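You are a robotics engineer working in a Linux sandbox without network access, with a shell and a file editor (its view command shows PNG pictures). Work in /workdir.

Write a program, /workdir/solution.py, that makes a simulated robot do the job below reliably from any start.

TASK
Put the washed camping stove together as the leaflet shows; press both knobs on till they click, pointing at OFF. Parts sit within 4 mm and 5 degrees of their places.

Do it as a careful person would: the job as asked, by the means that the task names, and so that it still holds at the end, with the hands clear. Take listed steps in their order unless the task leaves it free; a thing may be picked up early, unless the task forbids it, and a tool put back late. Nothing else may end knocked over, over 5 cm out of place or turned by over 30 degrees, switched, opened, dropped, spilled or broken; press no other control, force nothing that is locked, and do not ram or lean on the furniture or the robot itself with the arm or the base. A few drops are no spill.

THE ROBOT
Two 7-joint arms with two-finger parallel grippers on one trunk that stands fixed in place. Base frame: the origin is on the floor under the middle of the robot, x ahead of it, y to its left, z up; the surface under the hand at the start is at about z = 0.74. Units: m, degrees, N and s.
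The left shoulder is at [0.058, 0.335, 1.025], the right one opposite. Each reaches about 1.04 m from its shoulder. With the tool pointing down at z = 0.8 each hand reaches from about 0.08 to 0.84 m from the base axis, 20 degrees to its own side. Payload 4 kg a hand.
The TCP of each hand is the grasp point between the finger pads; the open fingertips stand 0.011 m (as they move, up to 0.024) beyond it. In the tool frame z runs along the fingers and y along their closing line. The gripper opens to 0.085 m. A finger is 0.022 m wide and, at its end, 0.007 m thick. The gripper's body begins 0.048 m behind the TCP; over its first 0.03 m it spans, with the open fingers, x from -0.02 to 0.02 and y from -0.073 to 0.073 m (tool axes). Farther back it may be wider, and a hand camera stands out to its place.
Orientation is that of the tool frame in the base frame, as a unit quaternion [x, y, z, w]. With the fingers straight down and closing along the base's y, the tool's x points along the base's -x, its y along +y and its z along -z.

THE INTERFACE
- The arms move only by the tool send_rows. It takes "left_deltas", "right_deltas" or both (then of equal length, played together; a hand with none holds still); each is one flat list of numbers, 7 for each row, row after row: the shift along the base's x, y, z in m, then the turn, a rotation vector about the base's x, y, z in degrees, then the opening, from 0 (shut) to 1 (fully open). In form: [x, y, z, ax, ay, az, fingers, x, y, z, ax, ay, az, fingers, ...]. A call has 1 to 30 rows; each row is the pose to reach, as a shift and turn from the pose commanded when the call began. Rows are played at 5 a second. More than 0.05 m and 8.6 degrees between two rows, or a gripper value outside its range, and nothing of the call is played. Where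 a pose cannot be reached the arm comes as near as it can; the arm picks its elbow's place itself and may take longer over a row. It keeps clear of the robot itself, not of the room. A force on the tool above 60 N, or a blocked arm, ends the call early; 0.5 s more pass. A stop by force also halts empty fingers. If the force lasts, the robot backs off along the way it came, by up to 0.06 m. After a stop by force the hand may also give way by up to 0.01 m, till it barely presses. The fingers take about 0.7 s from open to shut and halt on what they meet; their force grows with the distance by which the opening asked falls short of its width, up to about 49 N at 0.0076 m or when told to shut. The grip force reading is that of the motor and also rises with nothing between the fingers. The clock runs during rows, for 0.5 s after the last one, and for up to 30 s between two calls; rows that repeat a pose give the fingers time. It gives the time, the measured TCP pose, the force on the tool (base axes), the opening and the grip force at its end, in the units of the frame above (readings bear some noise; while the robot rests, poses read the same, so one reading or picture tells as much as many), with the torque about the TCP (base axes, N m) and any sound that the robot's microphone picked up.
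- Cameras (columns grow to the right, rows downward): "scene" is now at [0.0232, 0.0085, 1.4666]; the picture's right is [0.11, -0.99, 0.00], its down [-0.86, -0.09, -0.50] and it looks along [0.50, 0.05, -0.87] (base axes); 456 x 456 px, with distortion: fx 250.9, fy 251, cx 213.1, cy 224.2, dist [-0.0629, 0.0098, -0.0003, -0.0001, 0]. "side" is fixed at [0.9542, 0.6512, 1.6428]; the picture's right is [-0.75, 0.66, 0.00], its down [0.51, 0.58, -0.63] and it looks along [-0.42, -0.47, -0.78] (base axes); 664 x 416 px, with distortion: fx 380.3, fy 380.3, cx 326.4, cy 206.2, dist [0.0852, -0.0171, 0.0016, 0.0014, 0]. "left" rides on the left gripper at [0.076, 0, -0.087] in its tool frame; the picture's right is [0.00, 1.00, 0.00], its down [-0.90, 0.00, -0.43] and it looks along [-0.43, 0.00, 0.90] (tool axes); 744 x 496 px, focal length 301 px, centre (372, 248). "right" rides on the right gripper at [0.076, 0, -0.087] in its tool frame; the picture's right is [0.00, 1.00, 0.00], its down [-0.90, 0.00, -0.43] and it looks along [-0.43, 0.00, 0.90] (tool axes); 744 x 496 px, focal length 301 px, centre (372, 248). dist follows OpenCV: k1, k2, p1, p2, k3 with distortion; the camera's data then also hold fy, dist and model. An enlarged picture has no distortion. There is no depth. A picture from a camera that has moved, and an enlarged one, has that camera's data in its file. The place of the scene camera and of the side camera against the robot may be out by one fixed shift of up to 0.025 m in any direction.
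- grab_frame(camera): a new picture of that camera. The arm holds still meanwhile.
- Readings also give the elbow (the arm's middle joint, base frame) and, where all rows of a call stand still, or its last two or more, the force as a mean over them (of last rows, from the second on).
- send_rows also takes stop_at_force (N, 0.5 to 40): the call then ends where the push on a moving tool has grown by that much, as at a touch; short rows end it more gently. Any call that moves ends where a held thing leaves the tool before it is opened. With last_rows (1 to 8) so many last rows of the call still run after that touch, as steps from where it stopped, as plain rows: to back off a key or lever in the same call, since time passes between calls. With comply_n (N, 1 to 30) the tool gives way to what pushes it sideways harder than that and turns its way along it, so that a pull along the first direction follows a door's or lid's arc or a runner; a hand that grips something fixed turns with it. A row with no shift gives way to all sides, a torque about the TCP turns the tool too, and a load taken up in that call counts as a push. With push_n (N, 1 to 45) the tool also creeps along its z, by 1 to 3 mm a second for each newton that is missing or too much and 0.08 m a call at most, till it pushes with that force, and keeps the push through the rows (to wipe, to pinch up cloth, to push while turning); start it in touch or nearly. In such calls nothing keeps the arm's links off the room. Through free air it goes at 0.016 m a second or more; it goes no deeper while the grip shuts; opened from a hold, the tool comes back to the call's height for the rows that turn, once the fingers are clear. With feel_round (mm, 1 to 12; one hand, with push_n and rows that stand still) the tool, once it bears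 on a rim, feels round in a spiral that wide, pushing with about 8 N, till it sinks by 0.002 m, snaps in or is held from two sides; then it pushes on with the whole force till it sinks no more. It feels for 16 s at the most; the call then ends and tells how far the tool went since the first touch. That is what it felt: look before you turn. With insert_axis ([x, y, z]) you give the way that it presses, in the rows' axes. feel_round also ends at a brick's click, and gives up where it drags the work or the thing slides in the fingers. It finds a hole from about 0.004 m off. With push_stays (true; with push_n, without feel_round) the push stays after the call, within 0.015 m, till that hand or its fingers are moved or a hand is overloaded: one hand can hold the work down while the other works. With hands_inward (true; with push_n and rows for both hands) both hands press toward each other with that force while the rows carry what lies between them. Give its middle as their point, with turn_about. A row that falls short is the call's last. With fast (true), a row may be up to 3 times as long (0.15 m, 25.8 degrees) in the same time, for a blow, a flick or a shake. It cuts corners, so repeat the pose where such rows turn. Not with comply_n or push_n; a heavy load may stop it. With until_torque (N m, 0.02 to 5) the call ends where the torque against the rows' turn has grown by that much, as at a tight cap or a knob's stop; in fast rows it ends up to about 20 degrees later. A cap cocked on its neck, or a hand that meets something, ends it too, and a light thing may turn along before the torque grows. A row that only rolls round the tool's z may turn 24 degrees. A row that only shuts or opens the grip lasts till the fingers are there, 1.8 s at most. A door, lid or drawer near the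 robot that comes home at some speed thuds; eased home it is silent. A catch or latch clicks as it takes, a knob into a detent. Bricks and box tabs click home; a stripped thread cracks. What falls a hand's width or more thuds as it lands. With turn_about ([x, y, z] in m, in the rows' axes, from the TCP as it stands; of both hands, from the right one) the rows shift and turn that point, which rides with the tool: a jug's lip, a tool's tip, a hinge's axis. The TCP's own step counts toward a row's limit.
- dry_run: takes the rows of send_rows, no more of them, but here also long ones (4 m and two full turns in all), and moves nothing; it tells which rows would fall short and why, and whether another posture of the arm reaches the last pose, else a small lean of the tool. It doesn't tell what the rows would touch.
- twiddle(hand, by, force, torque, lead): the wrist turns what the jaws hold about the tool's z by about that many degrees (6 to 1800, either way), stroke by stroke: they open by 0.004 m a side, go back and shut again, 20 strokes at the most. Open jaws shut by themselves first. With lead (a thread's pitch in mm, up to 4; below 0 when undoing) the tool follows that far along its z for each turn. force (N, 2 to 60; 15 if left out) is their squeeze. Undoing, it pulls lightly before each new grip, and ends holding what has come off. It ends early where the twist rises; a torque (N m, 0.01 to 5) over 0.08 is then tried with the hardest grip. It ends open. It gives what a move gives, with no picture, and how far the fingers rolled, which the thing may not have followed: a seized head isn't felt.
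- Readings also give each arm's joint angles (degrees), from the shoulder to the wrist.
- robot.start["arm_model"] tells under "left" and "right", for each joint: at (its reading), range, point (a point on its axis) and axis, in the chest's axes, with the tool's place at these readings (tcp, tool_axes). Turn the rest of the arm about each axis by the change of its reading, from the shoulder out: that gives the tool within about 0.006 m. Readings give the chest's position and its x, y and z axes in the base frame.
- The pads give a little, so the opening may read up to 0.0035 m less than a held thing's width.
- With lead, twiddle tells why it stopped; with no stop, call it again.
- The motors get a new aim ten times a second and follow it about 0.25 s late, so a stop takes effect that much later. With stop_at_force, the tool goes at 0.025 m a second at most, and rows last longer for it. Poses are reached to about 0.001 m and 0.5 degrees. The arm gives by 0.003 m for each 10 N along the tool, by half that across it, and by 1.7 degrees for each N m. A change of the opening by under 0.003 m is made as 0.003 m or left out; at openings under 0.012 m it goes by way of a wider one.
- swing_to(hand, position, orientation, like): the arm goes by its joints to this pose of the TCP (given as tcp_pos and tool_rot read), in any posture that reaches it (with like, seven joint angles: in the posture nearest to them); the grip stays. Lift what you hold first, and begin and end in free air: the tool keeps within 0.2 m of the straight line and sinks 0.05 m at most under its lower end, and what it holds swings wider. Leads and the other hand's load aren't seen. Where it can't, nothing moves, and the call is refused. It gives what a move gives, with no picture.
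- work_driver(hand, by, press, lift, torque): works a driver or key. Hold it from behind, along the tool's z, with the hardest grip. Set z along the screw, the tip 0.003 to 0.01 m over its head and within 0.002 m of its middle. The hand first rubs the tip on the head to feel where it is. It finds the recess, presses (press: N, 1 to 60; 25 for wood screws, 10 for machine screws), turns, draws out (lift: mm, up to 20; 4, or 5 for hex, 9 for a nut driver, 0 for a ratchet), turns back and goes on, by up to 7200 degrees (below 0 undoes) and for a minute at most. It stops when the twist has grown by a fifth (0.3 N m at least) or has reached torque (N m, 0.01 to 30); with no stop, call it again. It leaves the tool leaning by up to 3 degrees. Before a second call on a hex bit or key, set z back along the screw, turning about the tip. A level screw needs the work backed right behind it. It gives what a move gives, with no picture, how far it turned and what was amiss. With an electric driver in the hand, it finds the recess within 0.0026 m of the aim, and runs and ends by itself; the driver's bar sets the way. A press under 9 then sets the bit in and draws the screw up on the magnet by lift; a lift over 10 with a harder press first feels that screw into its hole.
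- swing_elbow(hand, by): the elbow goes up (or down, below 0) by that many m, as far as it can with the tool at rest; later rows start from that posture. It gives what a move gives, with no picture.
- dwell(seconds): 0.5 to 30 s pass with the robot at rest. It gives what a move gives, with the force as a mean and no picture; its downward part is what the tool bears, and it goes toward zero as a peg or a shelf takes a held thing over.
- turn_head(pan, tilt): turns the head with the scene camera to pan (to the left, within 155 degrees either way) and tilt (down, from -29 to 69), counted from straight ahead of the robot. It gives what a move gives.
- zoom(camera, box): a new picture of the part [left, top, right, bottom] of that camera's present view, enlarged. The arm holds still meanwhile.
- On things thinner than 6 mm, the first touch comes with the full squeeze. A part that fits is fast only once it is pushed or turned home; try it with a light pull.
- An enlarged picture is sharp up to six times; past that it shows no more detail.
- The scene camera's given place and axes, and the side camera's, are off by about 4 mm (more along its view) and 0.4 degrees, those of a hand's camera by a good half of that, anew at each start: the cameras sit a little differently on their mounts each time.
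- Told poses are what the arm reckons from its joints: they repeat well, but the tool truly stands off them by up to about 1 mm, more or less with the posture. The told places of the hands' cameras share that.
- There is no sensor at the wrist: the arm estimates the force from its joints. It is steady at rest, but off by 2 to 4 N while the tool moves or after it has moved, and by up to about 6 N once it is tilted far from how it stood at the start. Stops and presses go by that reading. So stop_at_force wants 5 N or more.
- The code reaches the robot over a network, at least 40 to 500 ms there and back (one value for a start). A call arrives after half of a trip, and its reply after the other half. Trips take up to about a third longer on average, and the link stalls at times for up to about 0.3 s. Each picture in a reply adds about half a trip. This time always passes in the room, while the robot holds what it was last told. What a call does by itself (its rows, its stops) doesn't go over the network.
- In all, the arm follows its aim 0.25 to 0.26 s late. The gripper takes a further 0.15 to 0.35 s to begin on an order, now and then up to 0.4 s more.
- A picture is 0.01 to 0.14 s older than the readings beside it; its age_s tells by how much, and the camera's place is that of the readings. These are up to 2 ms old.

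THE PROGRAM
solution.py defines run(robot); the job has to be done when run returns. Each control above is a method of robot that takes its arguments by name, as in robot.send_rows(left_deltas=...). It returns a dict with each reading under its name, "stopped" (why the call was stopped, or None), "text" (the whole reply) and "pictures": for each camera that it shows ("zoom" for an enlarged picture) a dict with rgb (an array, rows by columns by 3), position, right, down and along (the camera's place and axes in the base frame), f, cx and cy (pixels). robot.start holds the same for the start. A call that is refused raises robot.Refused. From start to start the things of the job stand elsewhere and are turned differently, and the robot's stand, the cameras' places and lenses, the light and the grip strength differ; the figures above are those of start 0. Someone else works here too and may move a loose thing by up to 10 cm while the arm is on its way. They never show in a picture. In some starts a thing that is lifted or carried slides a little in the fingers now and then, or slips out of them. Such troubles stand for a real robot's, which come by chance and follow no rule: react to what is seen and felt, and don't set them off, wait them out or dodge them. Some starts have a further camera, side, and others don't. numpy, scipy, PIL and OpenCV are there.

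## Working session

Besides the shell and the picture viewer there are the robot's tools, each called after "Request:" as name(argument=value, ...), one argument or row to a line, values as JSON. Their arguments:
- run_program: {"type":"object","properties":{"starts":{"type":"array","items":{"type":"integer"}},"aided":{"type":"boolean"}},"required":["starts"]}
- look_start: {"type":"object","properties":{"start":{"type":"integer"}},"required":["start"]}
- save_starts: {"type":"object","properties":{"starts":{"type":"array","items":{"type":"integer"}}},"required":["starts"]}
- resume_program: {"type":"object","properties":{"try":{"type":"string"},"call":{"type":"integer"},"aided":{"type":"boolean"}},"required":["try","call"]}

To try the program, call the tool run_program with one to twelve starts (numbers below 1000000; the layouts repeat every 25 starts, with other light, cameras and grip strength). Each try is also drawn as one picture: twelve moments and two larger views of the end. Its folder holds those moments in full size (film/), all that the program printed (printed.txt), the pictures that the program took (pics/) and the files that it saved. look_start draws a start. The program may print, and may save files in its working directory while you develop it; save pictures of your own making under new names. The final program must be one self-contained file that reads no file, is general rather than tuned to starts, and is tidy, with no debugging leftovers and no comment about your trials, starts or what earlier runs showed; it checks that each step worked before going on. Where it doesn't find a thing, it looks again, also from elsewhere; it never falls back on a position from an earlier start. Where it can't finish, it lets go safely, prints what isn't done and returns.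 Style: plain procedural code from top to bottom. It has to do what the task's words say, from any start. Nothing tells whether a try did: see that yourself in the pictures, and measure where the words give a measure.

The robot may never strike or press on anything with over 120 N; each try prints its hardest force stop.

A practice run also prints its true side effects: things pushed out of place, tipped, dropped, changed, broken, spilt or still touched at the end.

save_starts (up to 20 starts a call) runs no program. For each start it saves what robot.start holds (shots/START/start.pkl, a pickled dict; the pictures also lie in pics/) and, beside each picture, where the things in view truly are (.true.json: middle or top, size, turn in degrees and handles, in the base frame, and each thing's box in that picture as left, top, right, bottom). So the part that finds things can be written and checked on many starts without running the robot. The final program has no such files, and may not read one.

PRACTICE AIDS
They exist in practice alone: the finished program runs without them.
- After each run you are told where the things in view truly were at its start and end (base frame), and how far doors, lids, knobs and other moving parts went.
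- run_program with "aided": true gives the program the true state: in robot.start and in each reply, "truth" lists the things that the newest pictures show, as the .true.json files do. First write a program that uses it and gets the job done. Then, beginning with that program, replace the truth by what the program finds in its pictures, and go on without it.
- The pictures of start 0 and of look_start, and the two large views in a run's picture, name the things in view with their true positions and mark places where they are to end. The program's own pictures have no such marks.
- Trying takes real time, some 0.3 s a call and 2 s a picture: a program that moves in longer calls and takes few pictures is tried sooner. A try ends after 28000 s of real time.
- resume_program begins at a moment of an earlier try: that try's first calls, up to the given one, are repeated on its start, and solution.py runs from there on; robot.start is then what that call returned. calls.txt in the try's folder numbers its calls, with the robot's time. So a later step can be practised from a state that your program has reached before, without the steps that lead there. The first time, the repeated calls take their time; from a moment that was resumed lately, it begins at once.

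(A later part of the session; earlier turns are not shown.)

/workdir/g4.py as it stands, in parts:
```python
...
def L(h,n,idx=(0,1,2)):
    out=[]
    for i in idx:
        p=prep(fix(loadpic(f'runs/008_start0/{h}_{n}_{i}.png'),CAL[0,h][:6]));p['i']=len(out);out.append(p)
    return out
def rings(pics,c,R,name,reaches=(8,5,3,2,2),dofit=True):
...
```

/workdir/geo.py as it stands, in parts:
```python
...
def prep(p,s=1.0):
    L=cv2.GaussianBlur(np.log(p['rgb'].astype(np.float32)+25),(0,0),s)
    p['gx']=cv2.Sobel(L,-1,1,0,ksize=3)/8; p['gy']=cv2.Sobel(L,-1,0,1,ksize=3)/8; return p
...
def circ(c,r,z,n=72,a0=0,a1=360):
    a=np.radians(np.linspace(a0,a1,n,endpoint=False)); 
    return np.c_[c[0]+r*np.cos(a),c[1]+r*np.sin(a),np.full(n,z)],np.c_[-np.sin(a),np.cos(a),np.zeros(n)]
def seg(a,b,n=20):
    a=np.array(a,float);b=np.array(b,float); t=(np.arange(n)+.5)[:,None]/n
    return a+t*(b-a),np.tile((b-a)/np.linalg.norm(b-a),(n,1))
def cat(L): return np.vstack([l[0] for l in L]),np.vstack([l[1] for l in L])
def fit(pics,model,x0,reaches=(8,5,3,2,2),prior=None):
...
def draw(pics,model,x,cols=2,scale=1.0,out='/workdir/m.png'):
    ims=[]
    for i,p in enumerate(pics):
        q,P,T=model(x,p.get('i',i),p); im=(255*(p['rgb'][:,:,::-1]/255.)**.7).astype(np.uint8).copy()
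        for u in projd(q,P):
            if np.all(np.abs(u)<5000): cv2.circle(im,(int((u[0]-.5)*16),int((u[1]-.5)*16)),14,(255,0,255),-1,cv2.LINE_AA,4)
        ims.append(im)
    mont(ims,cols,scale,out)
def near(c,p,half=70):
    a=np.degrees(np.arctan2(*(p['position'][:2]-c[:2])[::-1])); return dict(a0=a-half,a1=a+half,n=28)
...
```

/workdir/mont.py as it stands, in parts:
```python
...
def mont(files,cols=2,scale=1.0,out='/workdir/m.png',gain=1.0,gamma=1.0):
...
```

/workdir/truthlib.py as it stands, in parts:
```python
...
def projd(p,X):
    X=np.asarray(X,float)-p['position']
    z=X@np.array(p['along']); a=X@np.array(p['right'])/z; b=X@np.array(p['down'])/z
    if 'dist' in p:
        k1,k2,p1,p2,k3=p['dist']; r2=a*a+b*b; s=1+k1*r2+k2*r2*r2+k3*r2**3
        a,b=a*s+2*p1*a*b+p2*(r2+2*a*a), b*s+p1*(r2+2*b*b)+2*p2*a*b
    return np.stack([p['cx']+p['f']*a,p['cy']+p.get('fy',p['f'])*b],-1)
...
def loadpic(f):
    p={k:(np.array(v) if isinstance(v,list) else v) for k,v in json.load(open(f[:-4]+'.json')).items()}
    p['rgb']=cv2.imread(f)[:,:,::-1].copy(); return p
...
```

View /workdir/m.png

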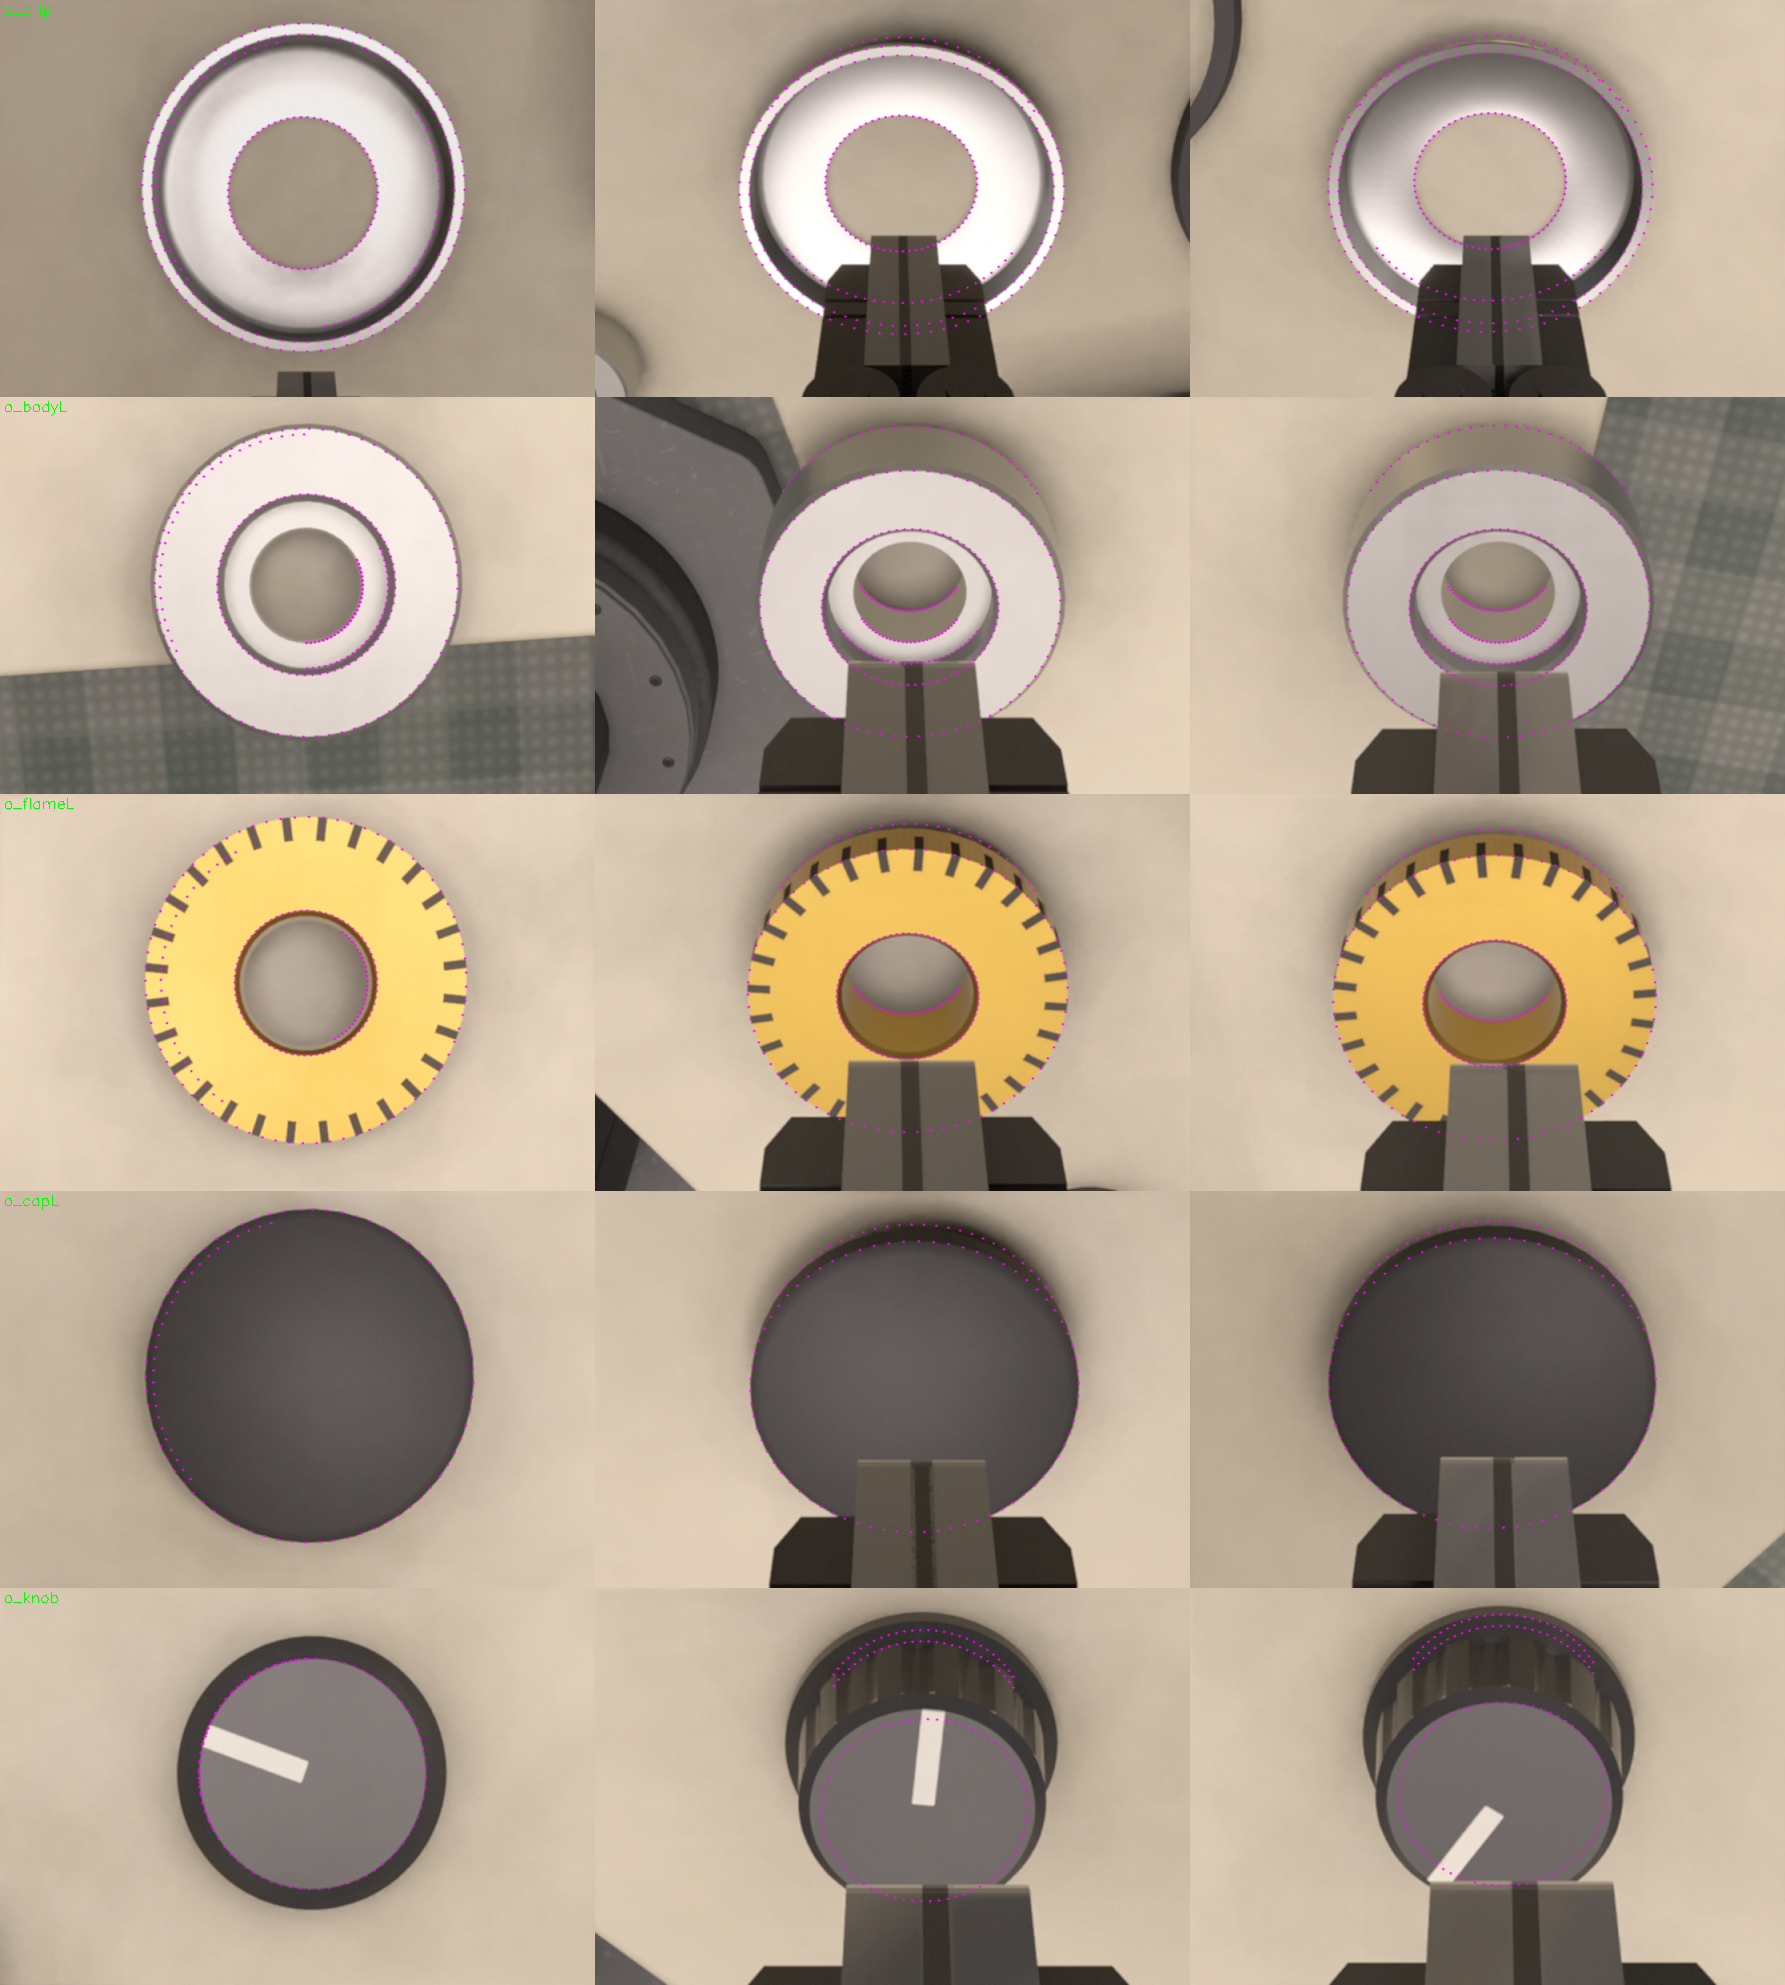

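```bash
cd /workdir; cat > g5.py <<'E'
from g4 import *
rings(L('left','stoveknob'),[.4447,.0788],[(13.0,20.5,'a'),(16.8,0,'n'),(16.8,2.5,'n'),(14.5,19,'n')],'knob')
rings(L('right','stoveknob'),[.492,.005],[(13.0,20.5,'a'),(16.8,0,'n'),(16.8,2.5,'n'),(14.5,19,'n')],'knob2')
rings(L('left','spindle'),[.571,.0825],[(2,71.5,'a'),(9,58,'a'),(9,56,'n')],'spindle')
mont(['o_knob.png','o_knob2.png','o_spindle.png'],1,1,'m1.png')
mont([f'runs/008_start0/left_{n}_{i}.png' for n in ('pansupport','windshield','slot') for i in range(3)],3,.8,gamma=.7)
E
python3 g5.py
```

```text
median abs res 0.8887114126185338
median abs res 0.21884526519977499
knob [0.4449 0.0786] [ 0.4 -0.1 21.  -0.2 -0.2  0.2 -0.1  0.6  0. ]
[[13.18, 20.5], [17.97, 1.64], [17.88, 4.33], [15.38, 20.7]]
median abs res 0.5851168387828343
median abs res 0.117652724498015
knob2 [0.492  0.0052] [  0.7  -0.2 -16.   -0.2   0.1  -0.   -6.    5.3 -15.7]
[[13.07, 20.5], [16.87, 1.39], [16.71, 3.72], [14.47, 19.26]]
median abs res 0.47737280126442627
median abs res 0.19552894096369755
spindle [0.5706 0.0826] [-0.2 -0.1  0.1  0.4  0.4 -0.3 -0.1 -0.1 -0.2]
[[2.06, 71.5], [9.02, 57.72], [9.03, 56.33]]
```

View /workdir/m1.png

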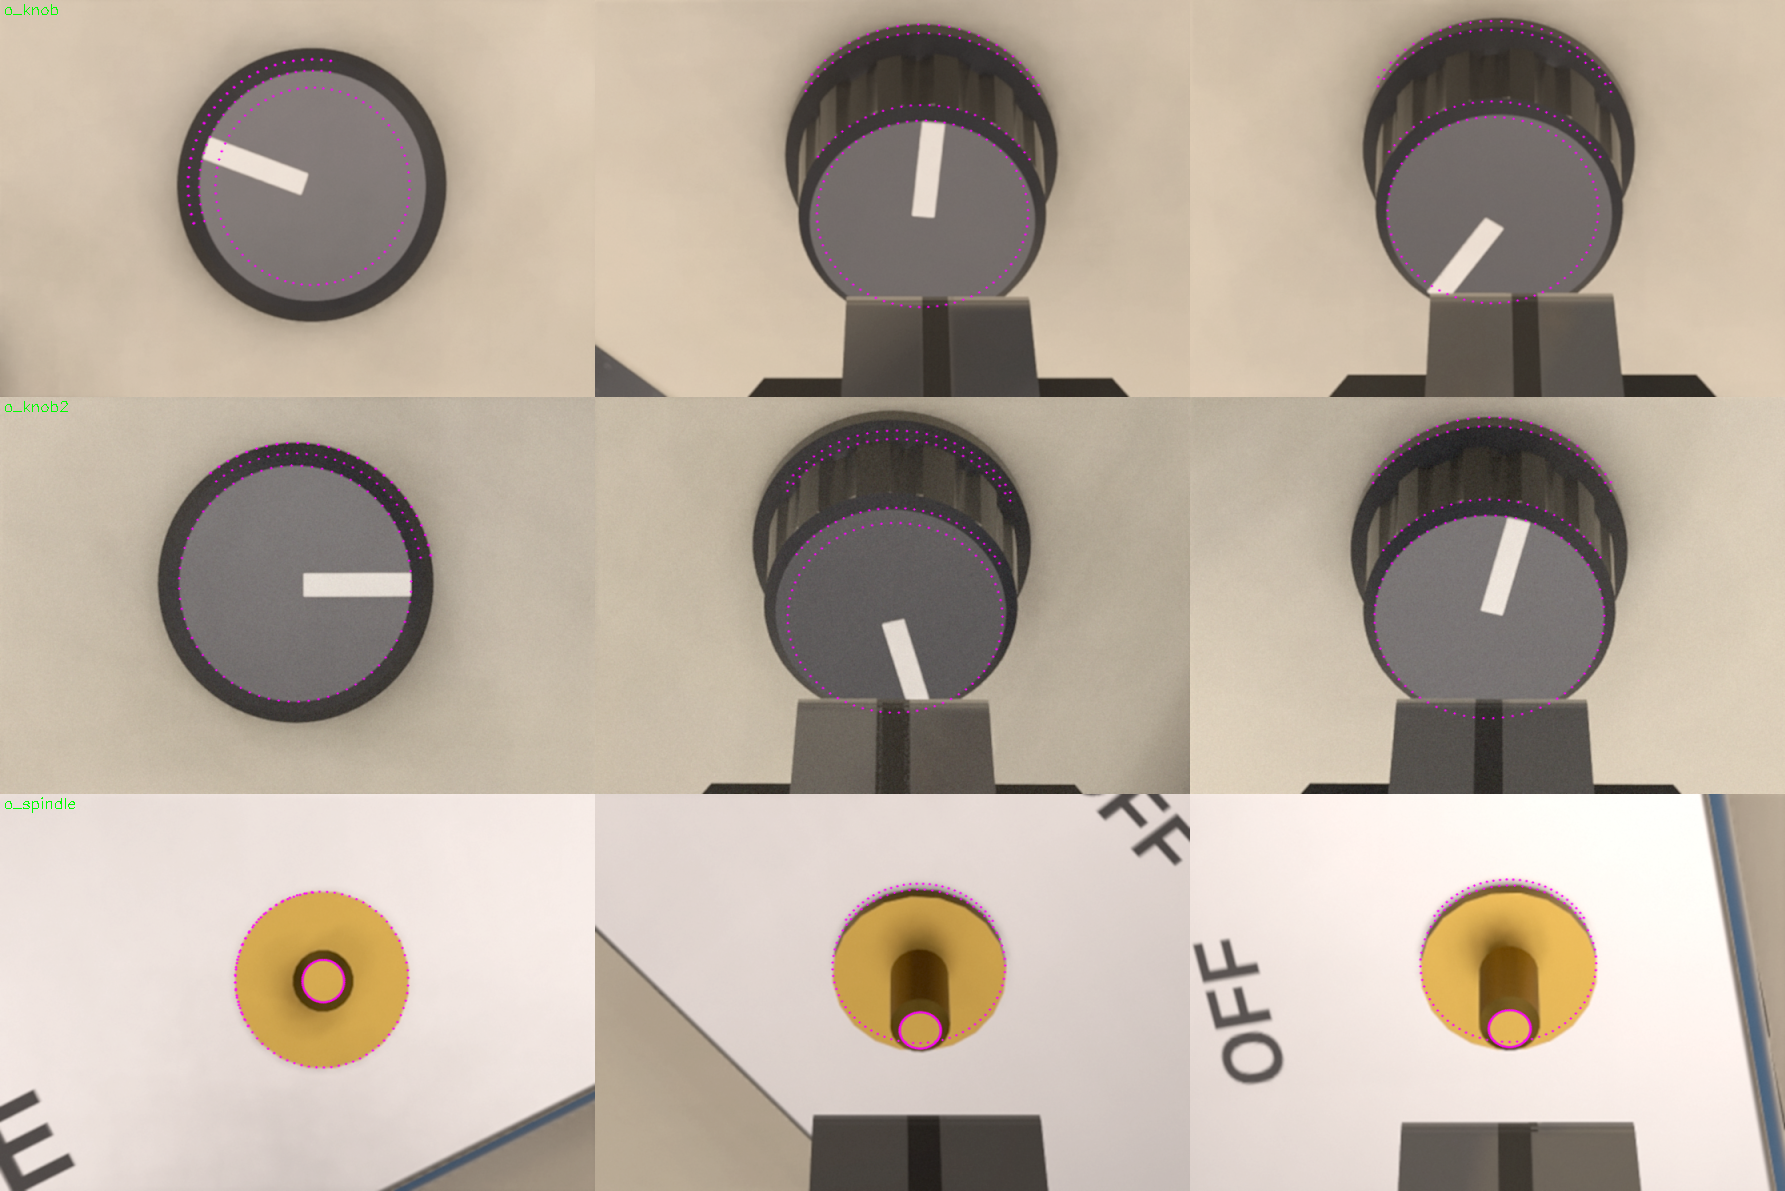

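View /workdir/m.png

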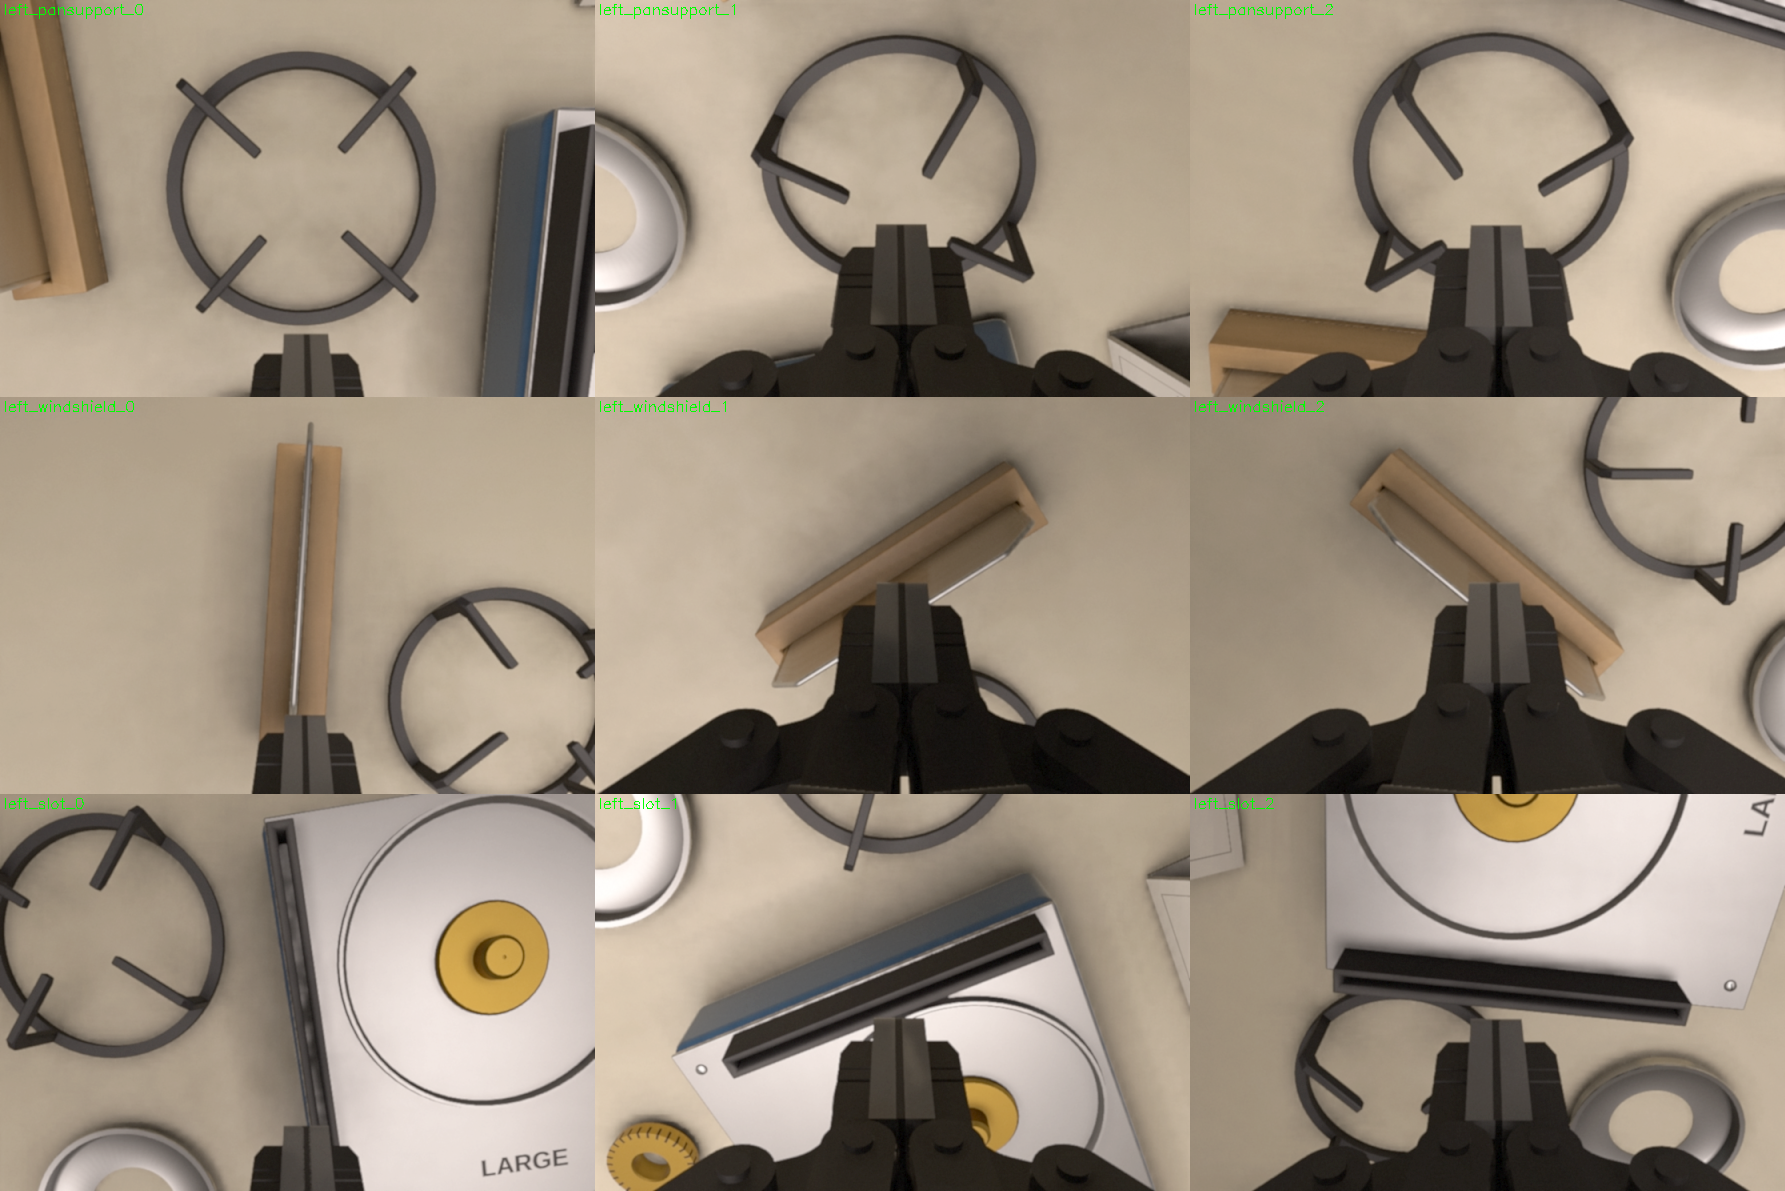

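```bash
cd /workdir; cat > g6.py <<'E'
from g4 import *
def gen(pics,names,x0,fn,name,reaches=(6,4,3,2,2),free=3,dofit=True):
    n=len(x0); X0=np.r_[x0,np.zeros(3*len(pics))]
    def model(x,i,p):
        q=dict(p); q['position']=p['position']+x[n+3*i:n+3+3*i]
        return (q,)+cat(fn(x[:n],p))
    x=X0
    if dofit: x=fit(pics,model,X0,reaches,lambda y:np.r_[y[n:]*2e3*np.tile([1,1,5],len(pics)),(y[free:n]-X0[free:n])*100])
    print(name,{k:round(float(v)*1e3,2) for k,v in zip(names.split(),x[:n])},(x[n:]*1e3).round(1))
    draw(pics,model,x,3,.8,f'/workdir/o_{name}.png'); return x
def tf(x,L):
    R=Rot.from_euler('z',x[2]*10); return [(R.apply(P)+[x[0],x[1],.74],R.apply(T)) for P,T in L]
def box(a0,a1,b,z,n=20,m=4): return [seg([a0,b,z],[a1,b,z],n),seg([a0,-b,z],[a1,-b,z],n),seg([a0,-b,z],[a0,b,z],m),seg([a1,-b,z],[a1,b,z],m)]
gen(L('left','stoveknob')+[], 'x y rt zt rs zs',[.4449,.0786,.0142,.0205,.018,.0],lambda x,p:[circ(x,x[2],.74+x[3]),circ(x,x[4],.74+x[5],**near(np.array([.4449,.0786]),p,60))],'knob',free=2)
gen(L('left','spindle'), 'x y rt zt rs zs',[.5706,.0826,.00206,.0715,.009,.0595],lambda x,p:[circ(x,x[2],.74+x[3]),circ(x,x[4],.74+x[5])],'spindle',(3,3,2,2),free=2)
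def pan(x,p):
    Ls=[circ([0,0],x[3],x[5],100),circ([0,0],x[4],x[5],100)]
    for k in range(4):
        R=Rot.from_euler('z',90*k,degrees=True); Ls+=[(R.apply(P),R.apply(T)) for P,T in box(x[6],x[7],x[8],x[9],12,3)]
    return tf(x,Ls)
gen(L('left','pansupport'),'x y a ro ri zr a0 a1 hw zt',[.7175,.3445,np.radians(49)/10,.068,.060,.006,.025,.066,.002,.056],pan,'pan')
def shield(x,p):
    return tf(x,box(-x[3],x[3],x[4],x[5],30,6)+[seg([-x[6],0,x[7]],[x[6],0,x[7]],30)]+[s for k in (1,-1) for s in (seg([k*x[6],0,x[7]],[k*x[8],0,x[9]],8),seg([k*x[8],0,.035],[k*x[8],0,x[9]],12))])
gen(L('left','windshield'),'x y a hl hw z t zt e ze',[.7505,.4745,np.radians(8)/10,.084,.018,.030,.060,.089,.075,.072],shield,'shield')
def chan(x,p): return tf(x,box(-x[3],x[3],x[4],x[5],30,6)+box(-x[6],x[6],x[7],x[5],30,4))
gen(L('left','slot'),'x y a hl hw z il iw',[.674,.2345,0,.081,.007,.082,.078,.004],chan,'slot',dofit=True)
mont(['o_knob.png','o_spindle.png','o_pan.png','o_shield.png','o_slot.png'],1,1,'m.png')
E
python3 g6.py
```

```text
median abs res 0.10353842957482584
knob {'x': 444.55, 'y': 78.54, 'rt': 14.08, 'zt': 21.09, 'rs': 18.1, 'zs': 0.37} [-0.1 -0.2 -0.4 -0.   0.2  0.   0.2  0.  -0. ]
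median abs res 0.19845946732082353
spindle {'x': 570.77, 'y': 82.75, 'rt': 2.06, 'zt': 71.63, 'rs': 8.96, 'zs': 59.48} [-0.1  0.   0.   0.  -0.  -0.   0.  -0.  -0. ]
median abs res 0.3232340023881335
pan {'x': 717.78, 'y': 344.65, 'a': 85.35, 'ro': 68.62, 'ri': 60.26, 'zr': 4.52, 'a0': 24.44, 'a1': 66.11, 'hw': 2.21, 'zt': 55.47} [ 0.  -0.4 -0.   0.1  0.1 -0.  -0.1  0.1  0. ]
median abs res 0.27920723404588443
shield {'x': 750.21, 'y': 474.89, 'a': 13.52, 'hl': 83.9, 'hw': 18.26, 'z': 29.95, 't': 57.26, 'zt': 87.52, 'e': 74.82, 'ze': 70.12} [-0.  -1.1  0.   0.2  1.   0.  -0.1 -0.  -0. ]
median abs res 0.21017088837368192
slot {'x': 673.63, 'y': 234.91, 'a': -0.46, 'hl': 81.25, 'hw': 7.74, 'z': 81.21, 'il': 77.87, 'iw': 3.91} [-0.  -0.3 -0.  -0.1  0.1  0.   0.1  0.  -0. ]
```

View /workdir/m.png

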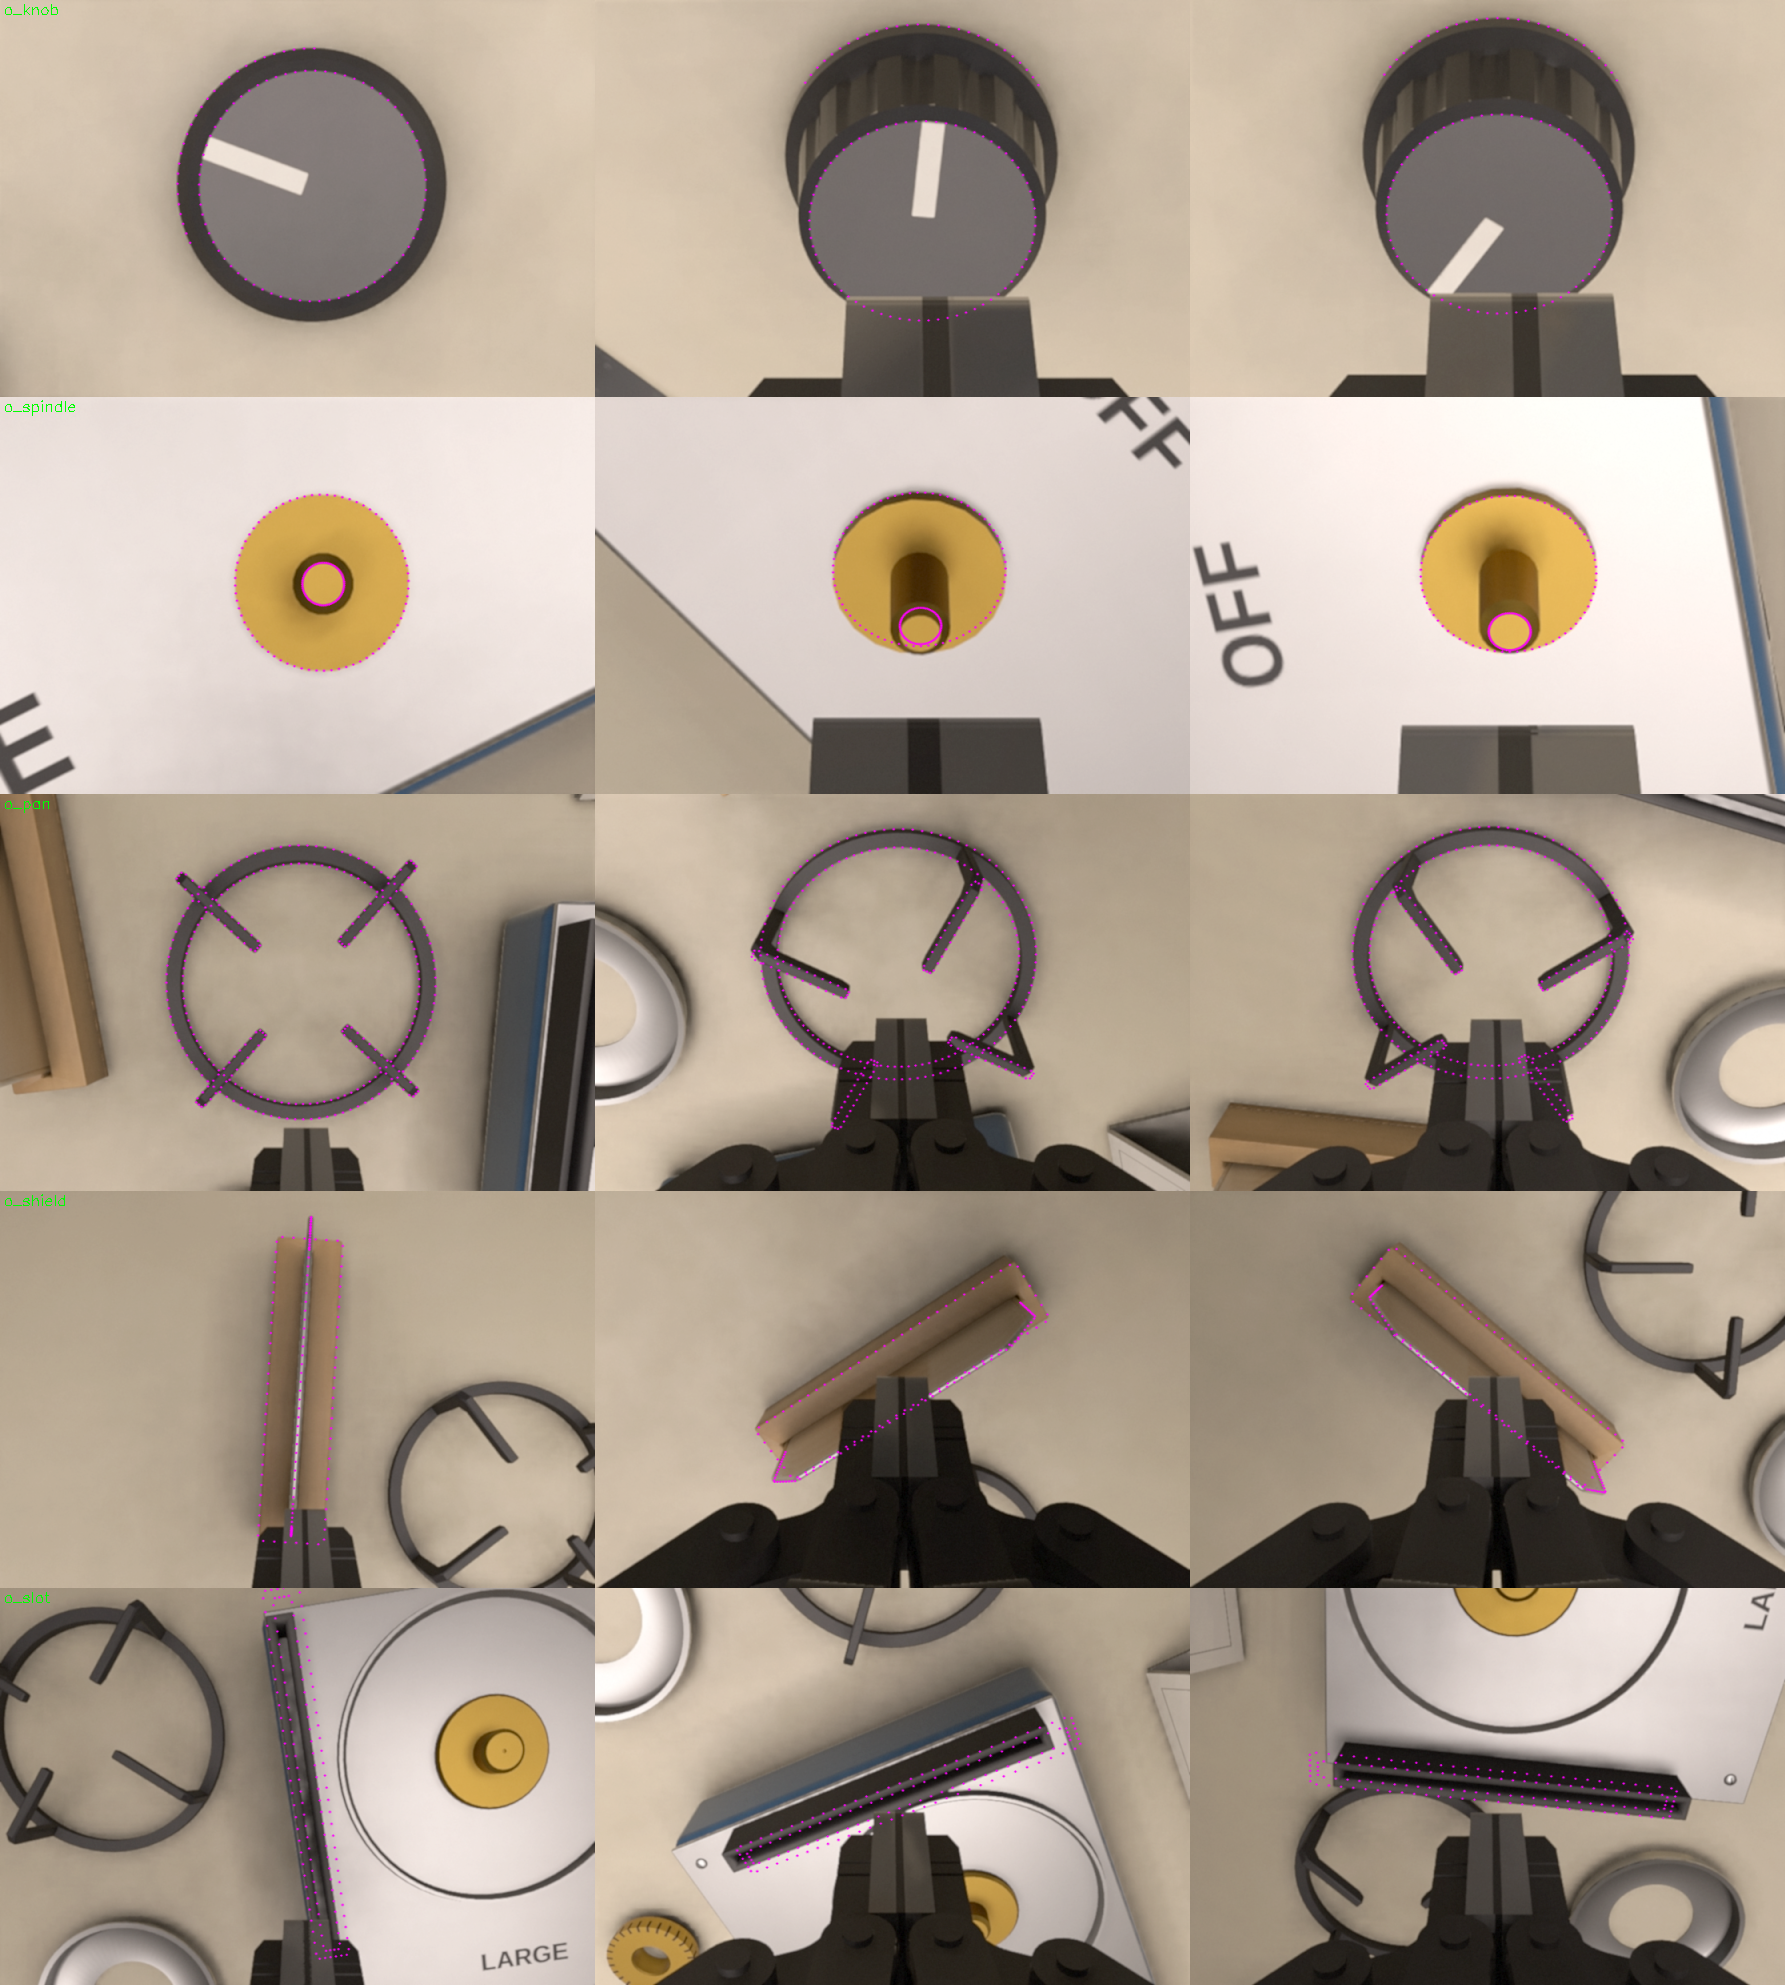

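```bash
cd /workdir; python3 - <<'E'
src=open('g6.py').read().split("gen(L('left','stoveknob')")[0]
exec(src)
def chan(x,p): return tf(x,box(-x[3],x[3],x[4],x[5],30,6)+box(-x[6],x[6],x[7],x[5],30,4))
gen(L('left','slot'),'x y a hl hw z il iw',[.667,.2385,0,.081,.007,.082,.078,.004],chan,'slot',(8,6,4,3,2,2))
print(CAL[0,'left'][6:11],CAL[0,'right'][6:11])
gen(L('right','slot'),'x y a hl hw z il iw',[.667,-.1385,0,.081,.007,.082,.078,.004],chan,'slot2',(8,6,4,3,2,2))
# rim: radial profiles
P=L('left','slot',(0,))+[prep(fix(loadpic(f'runs/006_start0/JW{i}.png'),CAL[0,'left'][:6])) for i in (1,6)]
for i,p in enumerate(P): p['i']=i
c=np.array([.6744,.1456])
gen(P,'x y rd zd r0 z0 r1 z1 r2 z2',[.6744,.1456,.0255,.062,.0693,.058,.0712,.064,.073,.058],lambda x,p:[circ(x,x[2],.74+x[3]),circ(x,x[4],.74+x[5],**far(c,p,100)),circ(x,x[6],.74+x[7],100),circ(x,x[8],.74+x[9],**near(c,p,60))],'rim',(3,3,2,2),free=2)
mont(['o_slot.png','o_slot2.png','o_rim.png'],1,1,'m.png')
ims=[]
for p in P:
    a=np.degrees(np.arctan2(*(p['position'][:2]-c)[::-1]))
    for b in (a,a+90,a+180):
        X=np.r_[c+.071*np.array([np.cos(np.radians(b)),np.sin(np.radians(b))]),.8]; u=projd(p,X).astype(int)
        im=p['rgb'][max(0,u[1]-25):u[1]+25,max(0,u[0]-25):u[0]+25,::-1]
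        if im.size: ims.append(cv2.resize(im,None,fx=4,fy=4,interpolation=cv2.INTER_CUBIC))
mont(ims,9,1,'m1.png')
E
```

```text
median abs res 0.29974877426937496
slot {'x': 666.56, 'y': 238.32, 'a': -0.48, 'hl': 81.94, 'hw': 7.21, 'z': 81.23, 'il': 77.79, 'iw': 4.24} [ 1.3 -0.1  0.  -0.   0.1  0.  -0.   0.  -0. ]
[ 0.6744  0.0505  0.8031 -0.0018  0.0952] [0.6736 0.0494 0.8021 0.0046 0.0938]
median abs res 0.26623168852966295
slot2 {'x': 665.91, 'y': -137.8, 'a': 0.26, 'hl': 81.36, 'hw': 5.41, 'z': 81.25, 'il': 77.62, 'iw': 3.74} [ 0.2 -0.   0.  -0.4  0.   0.  -0.   0.  -0. ]
median abs res 0.19465654267528976
rim {'x': 674.56, 'y': 146.07, 'rd': 25.7, 'zd': 63.26, 'r0': 69.52, 'z0': 58.55, 'r1': 71.16, 'z1': 62.74, 'r2': 72.89, 'z2': 62.16} [-0.2 -0.  -1.   0.   0.2 -0.   0.1 -0.4  0. ]
```

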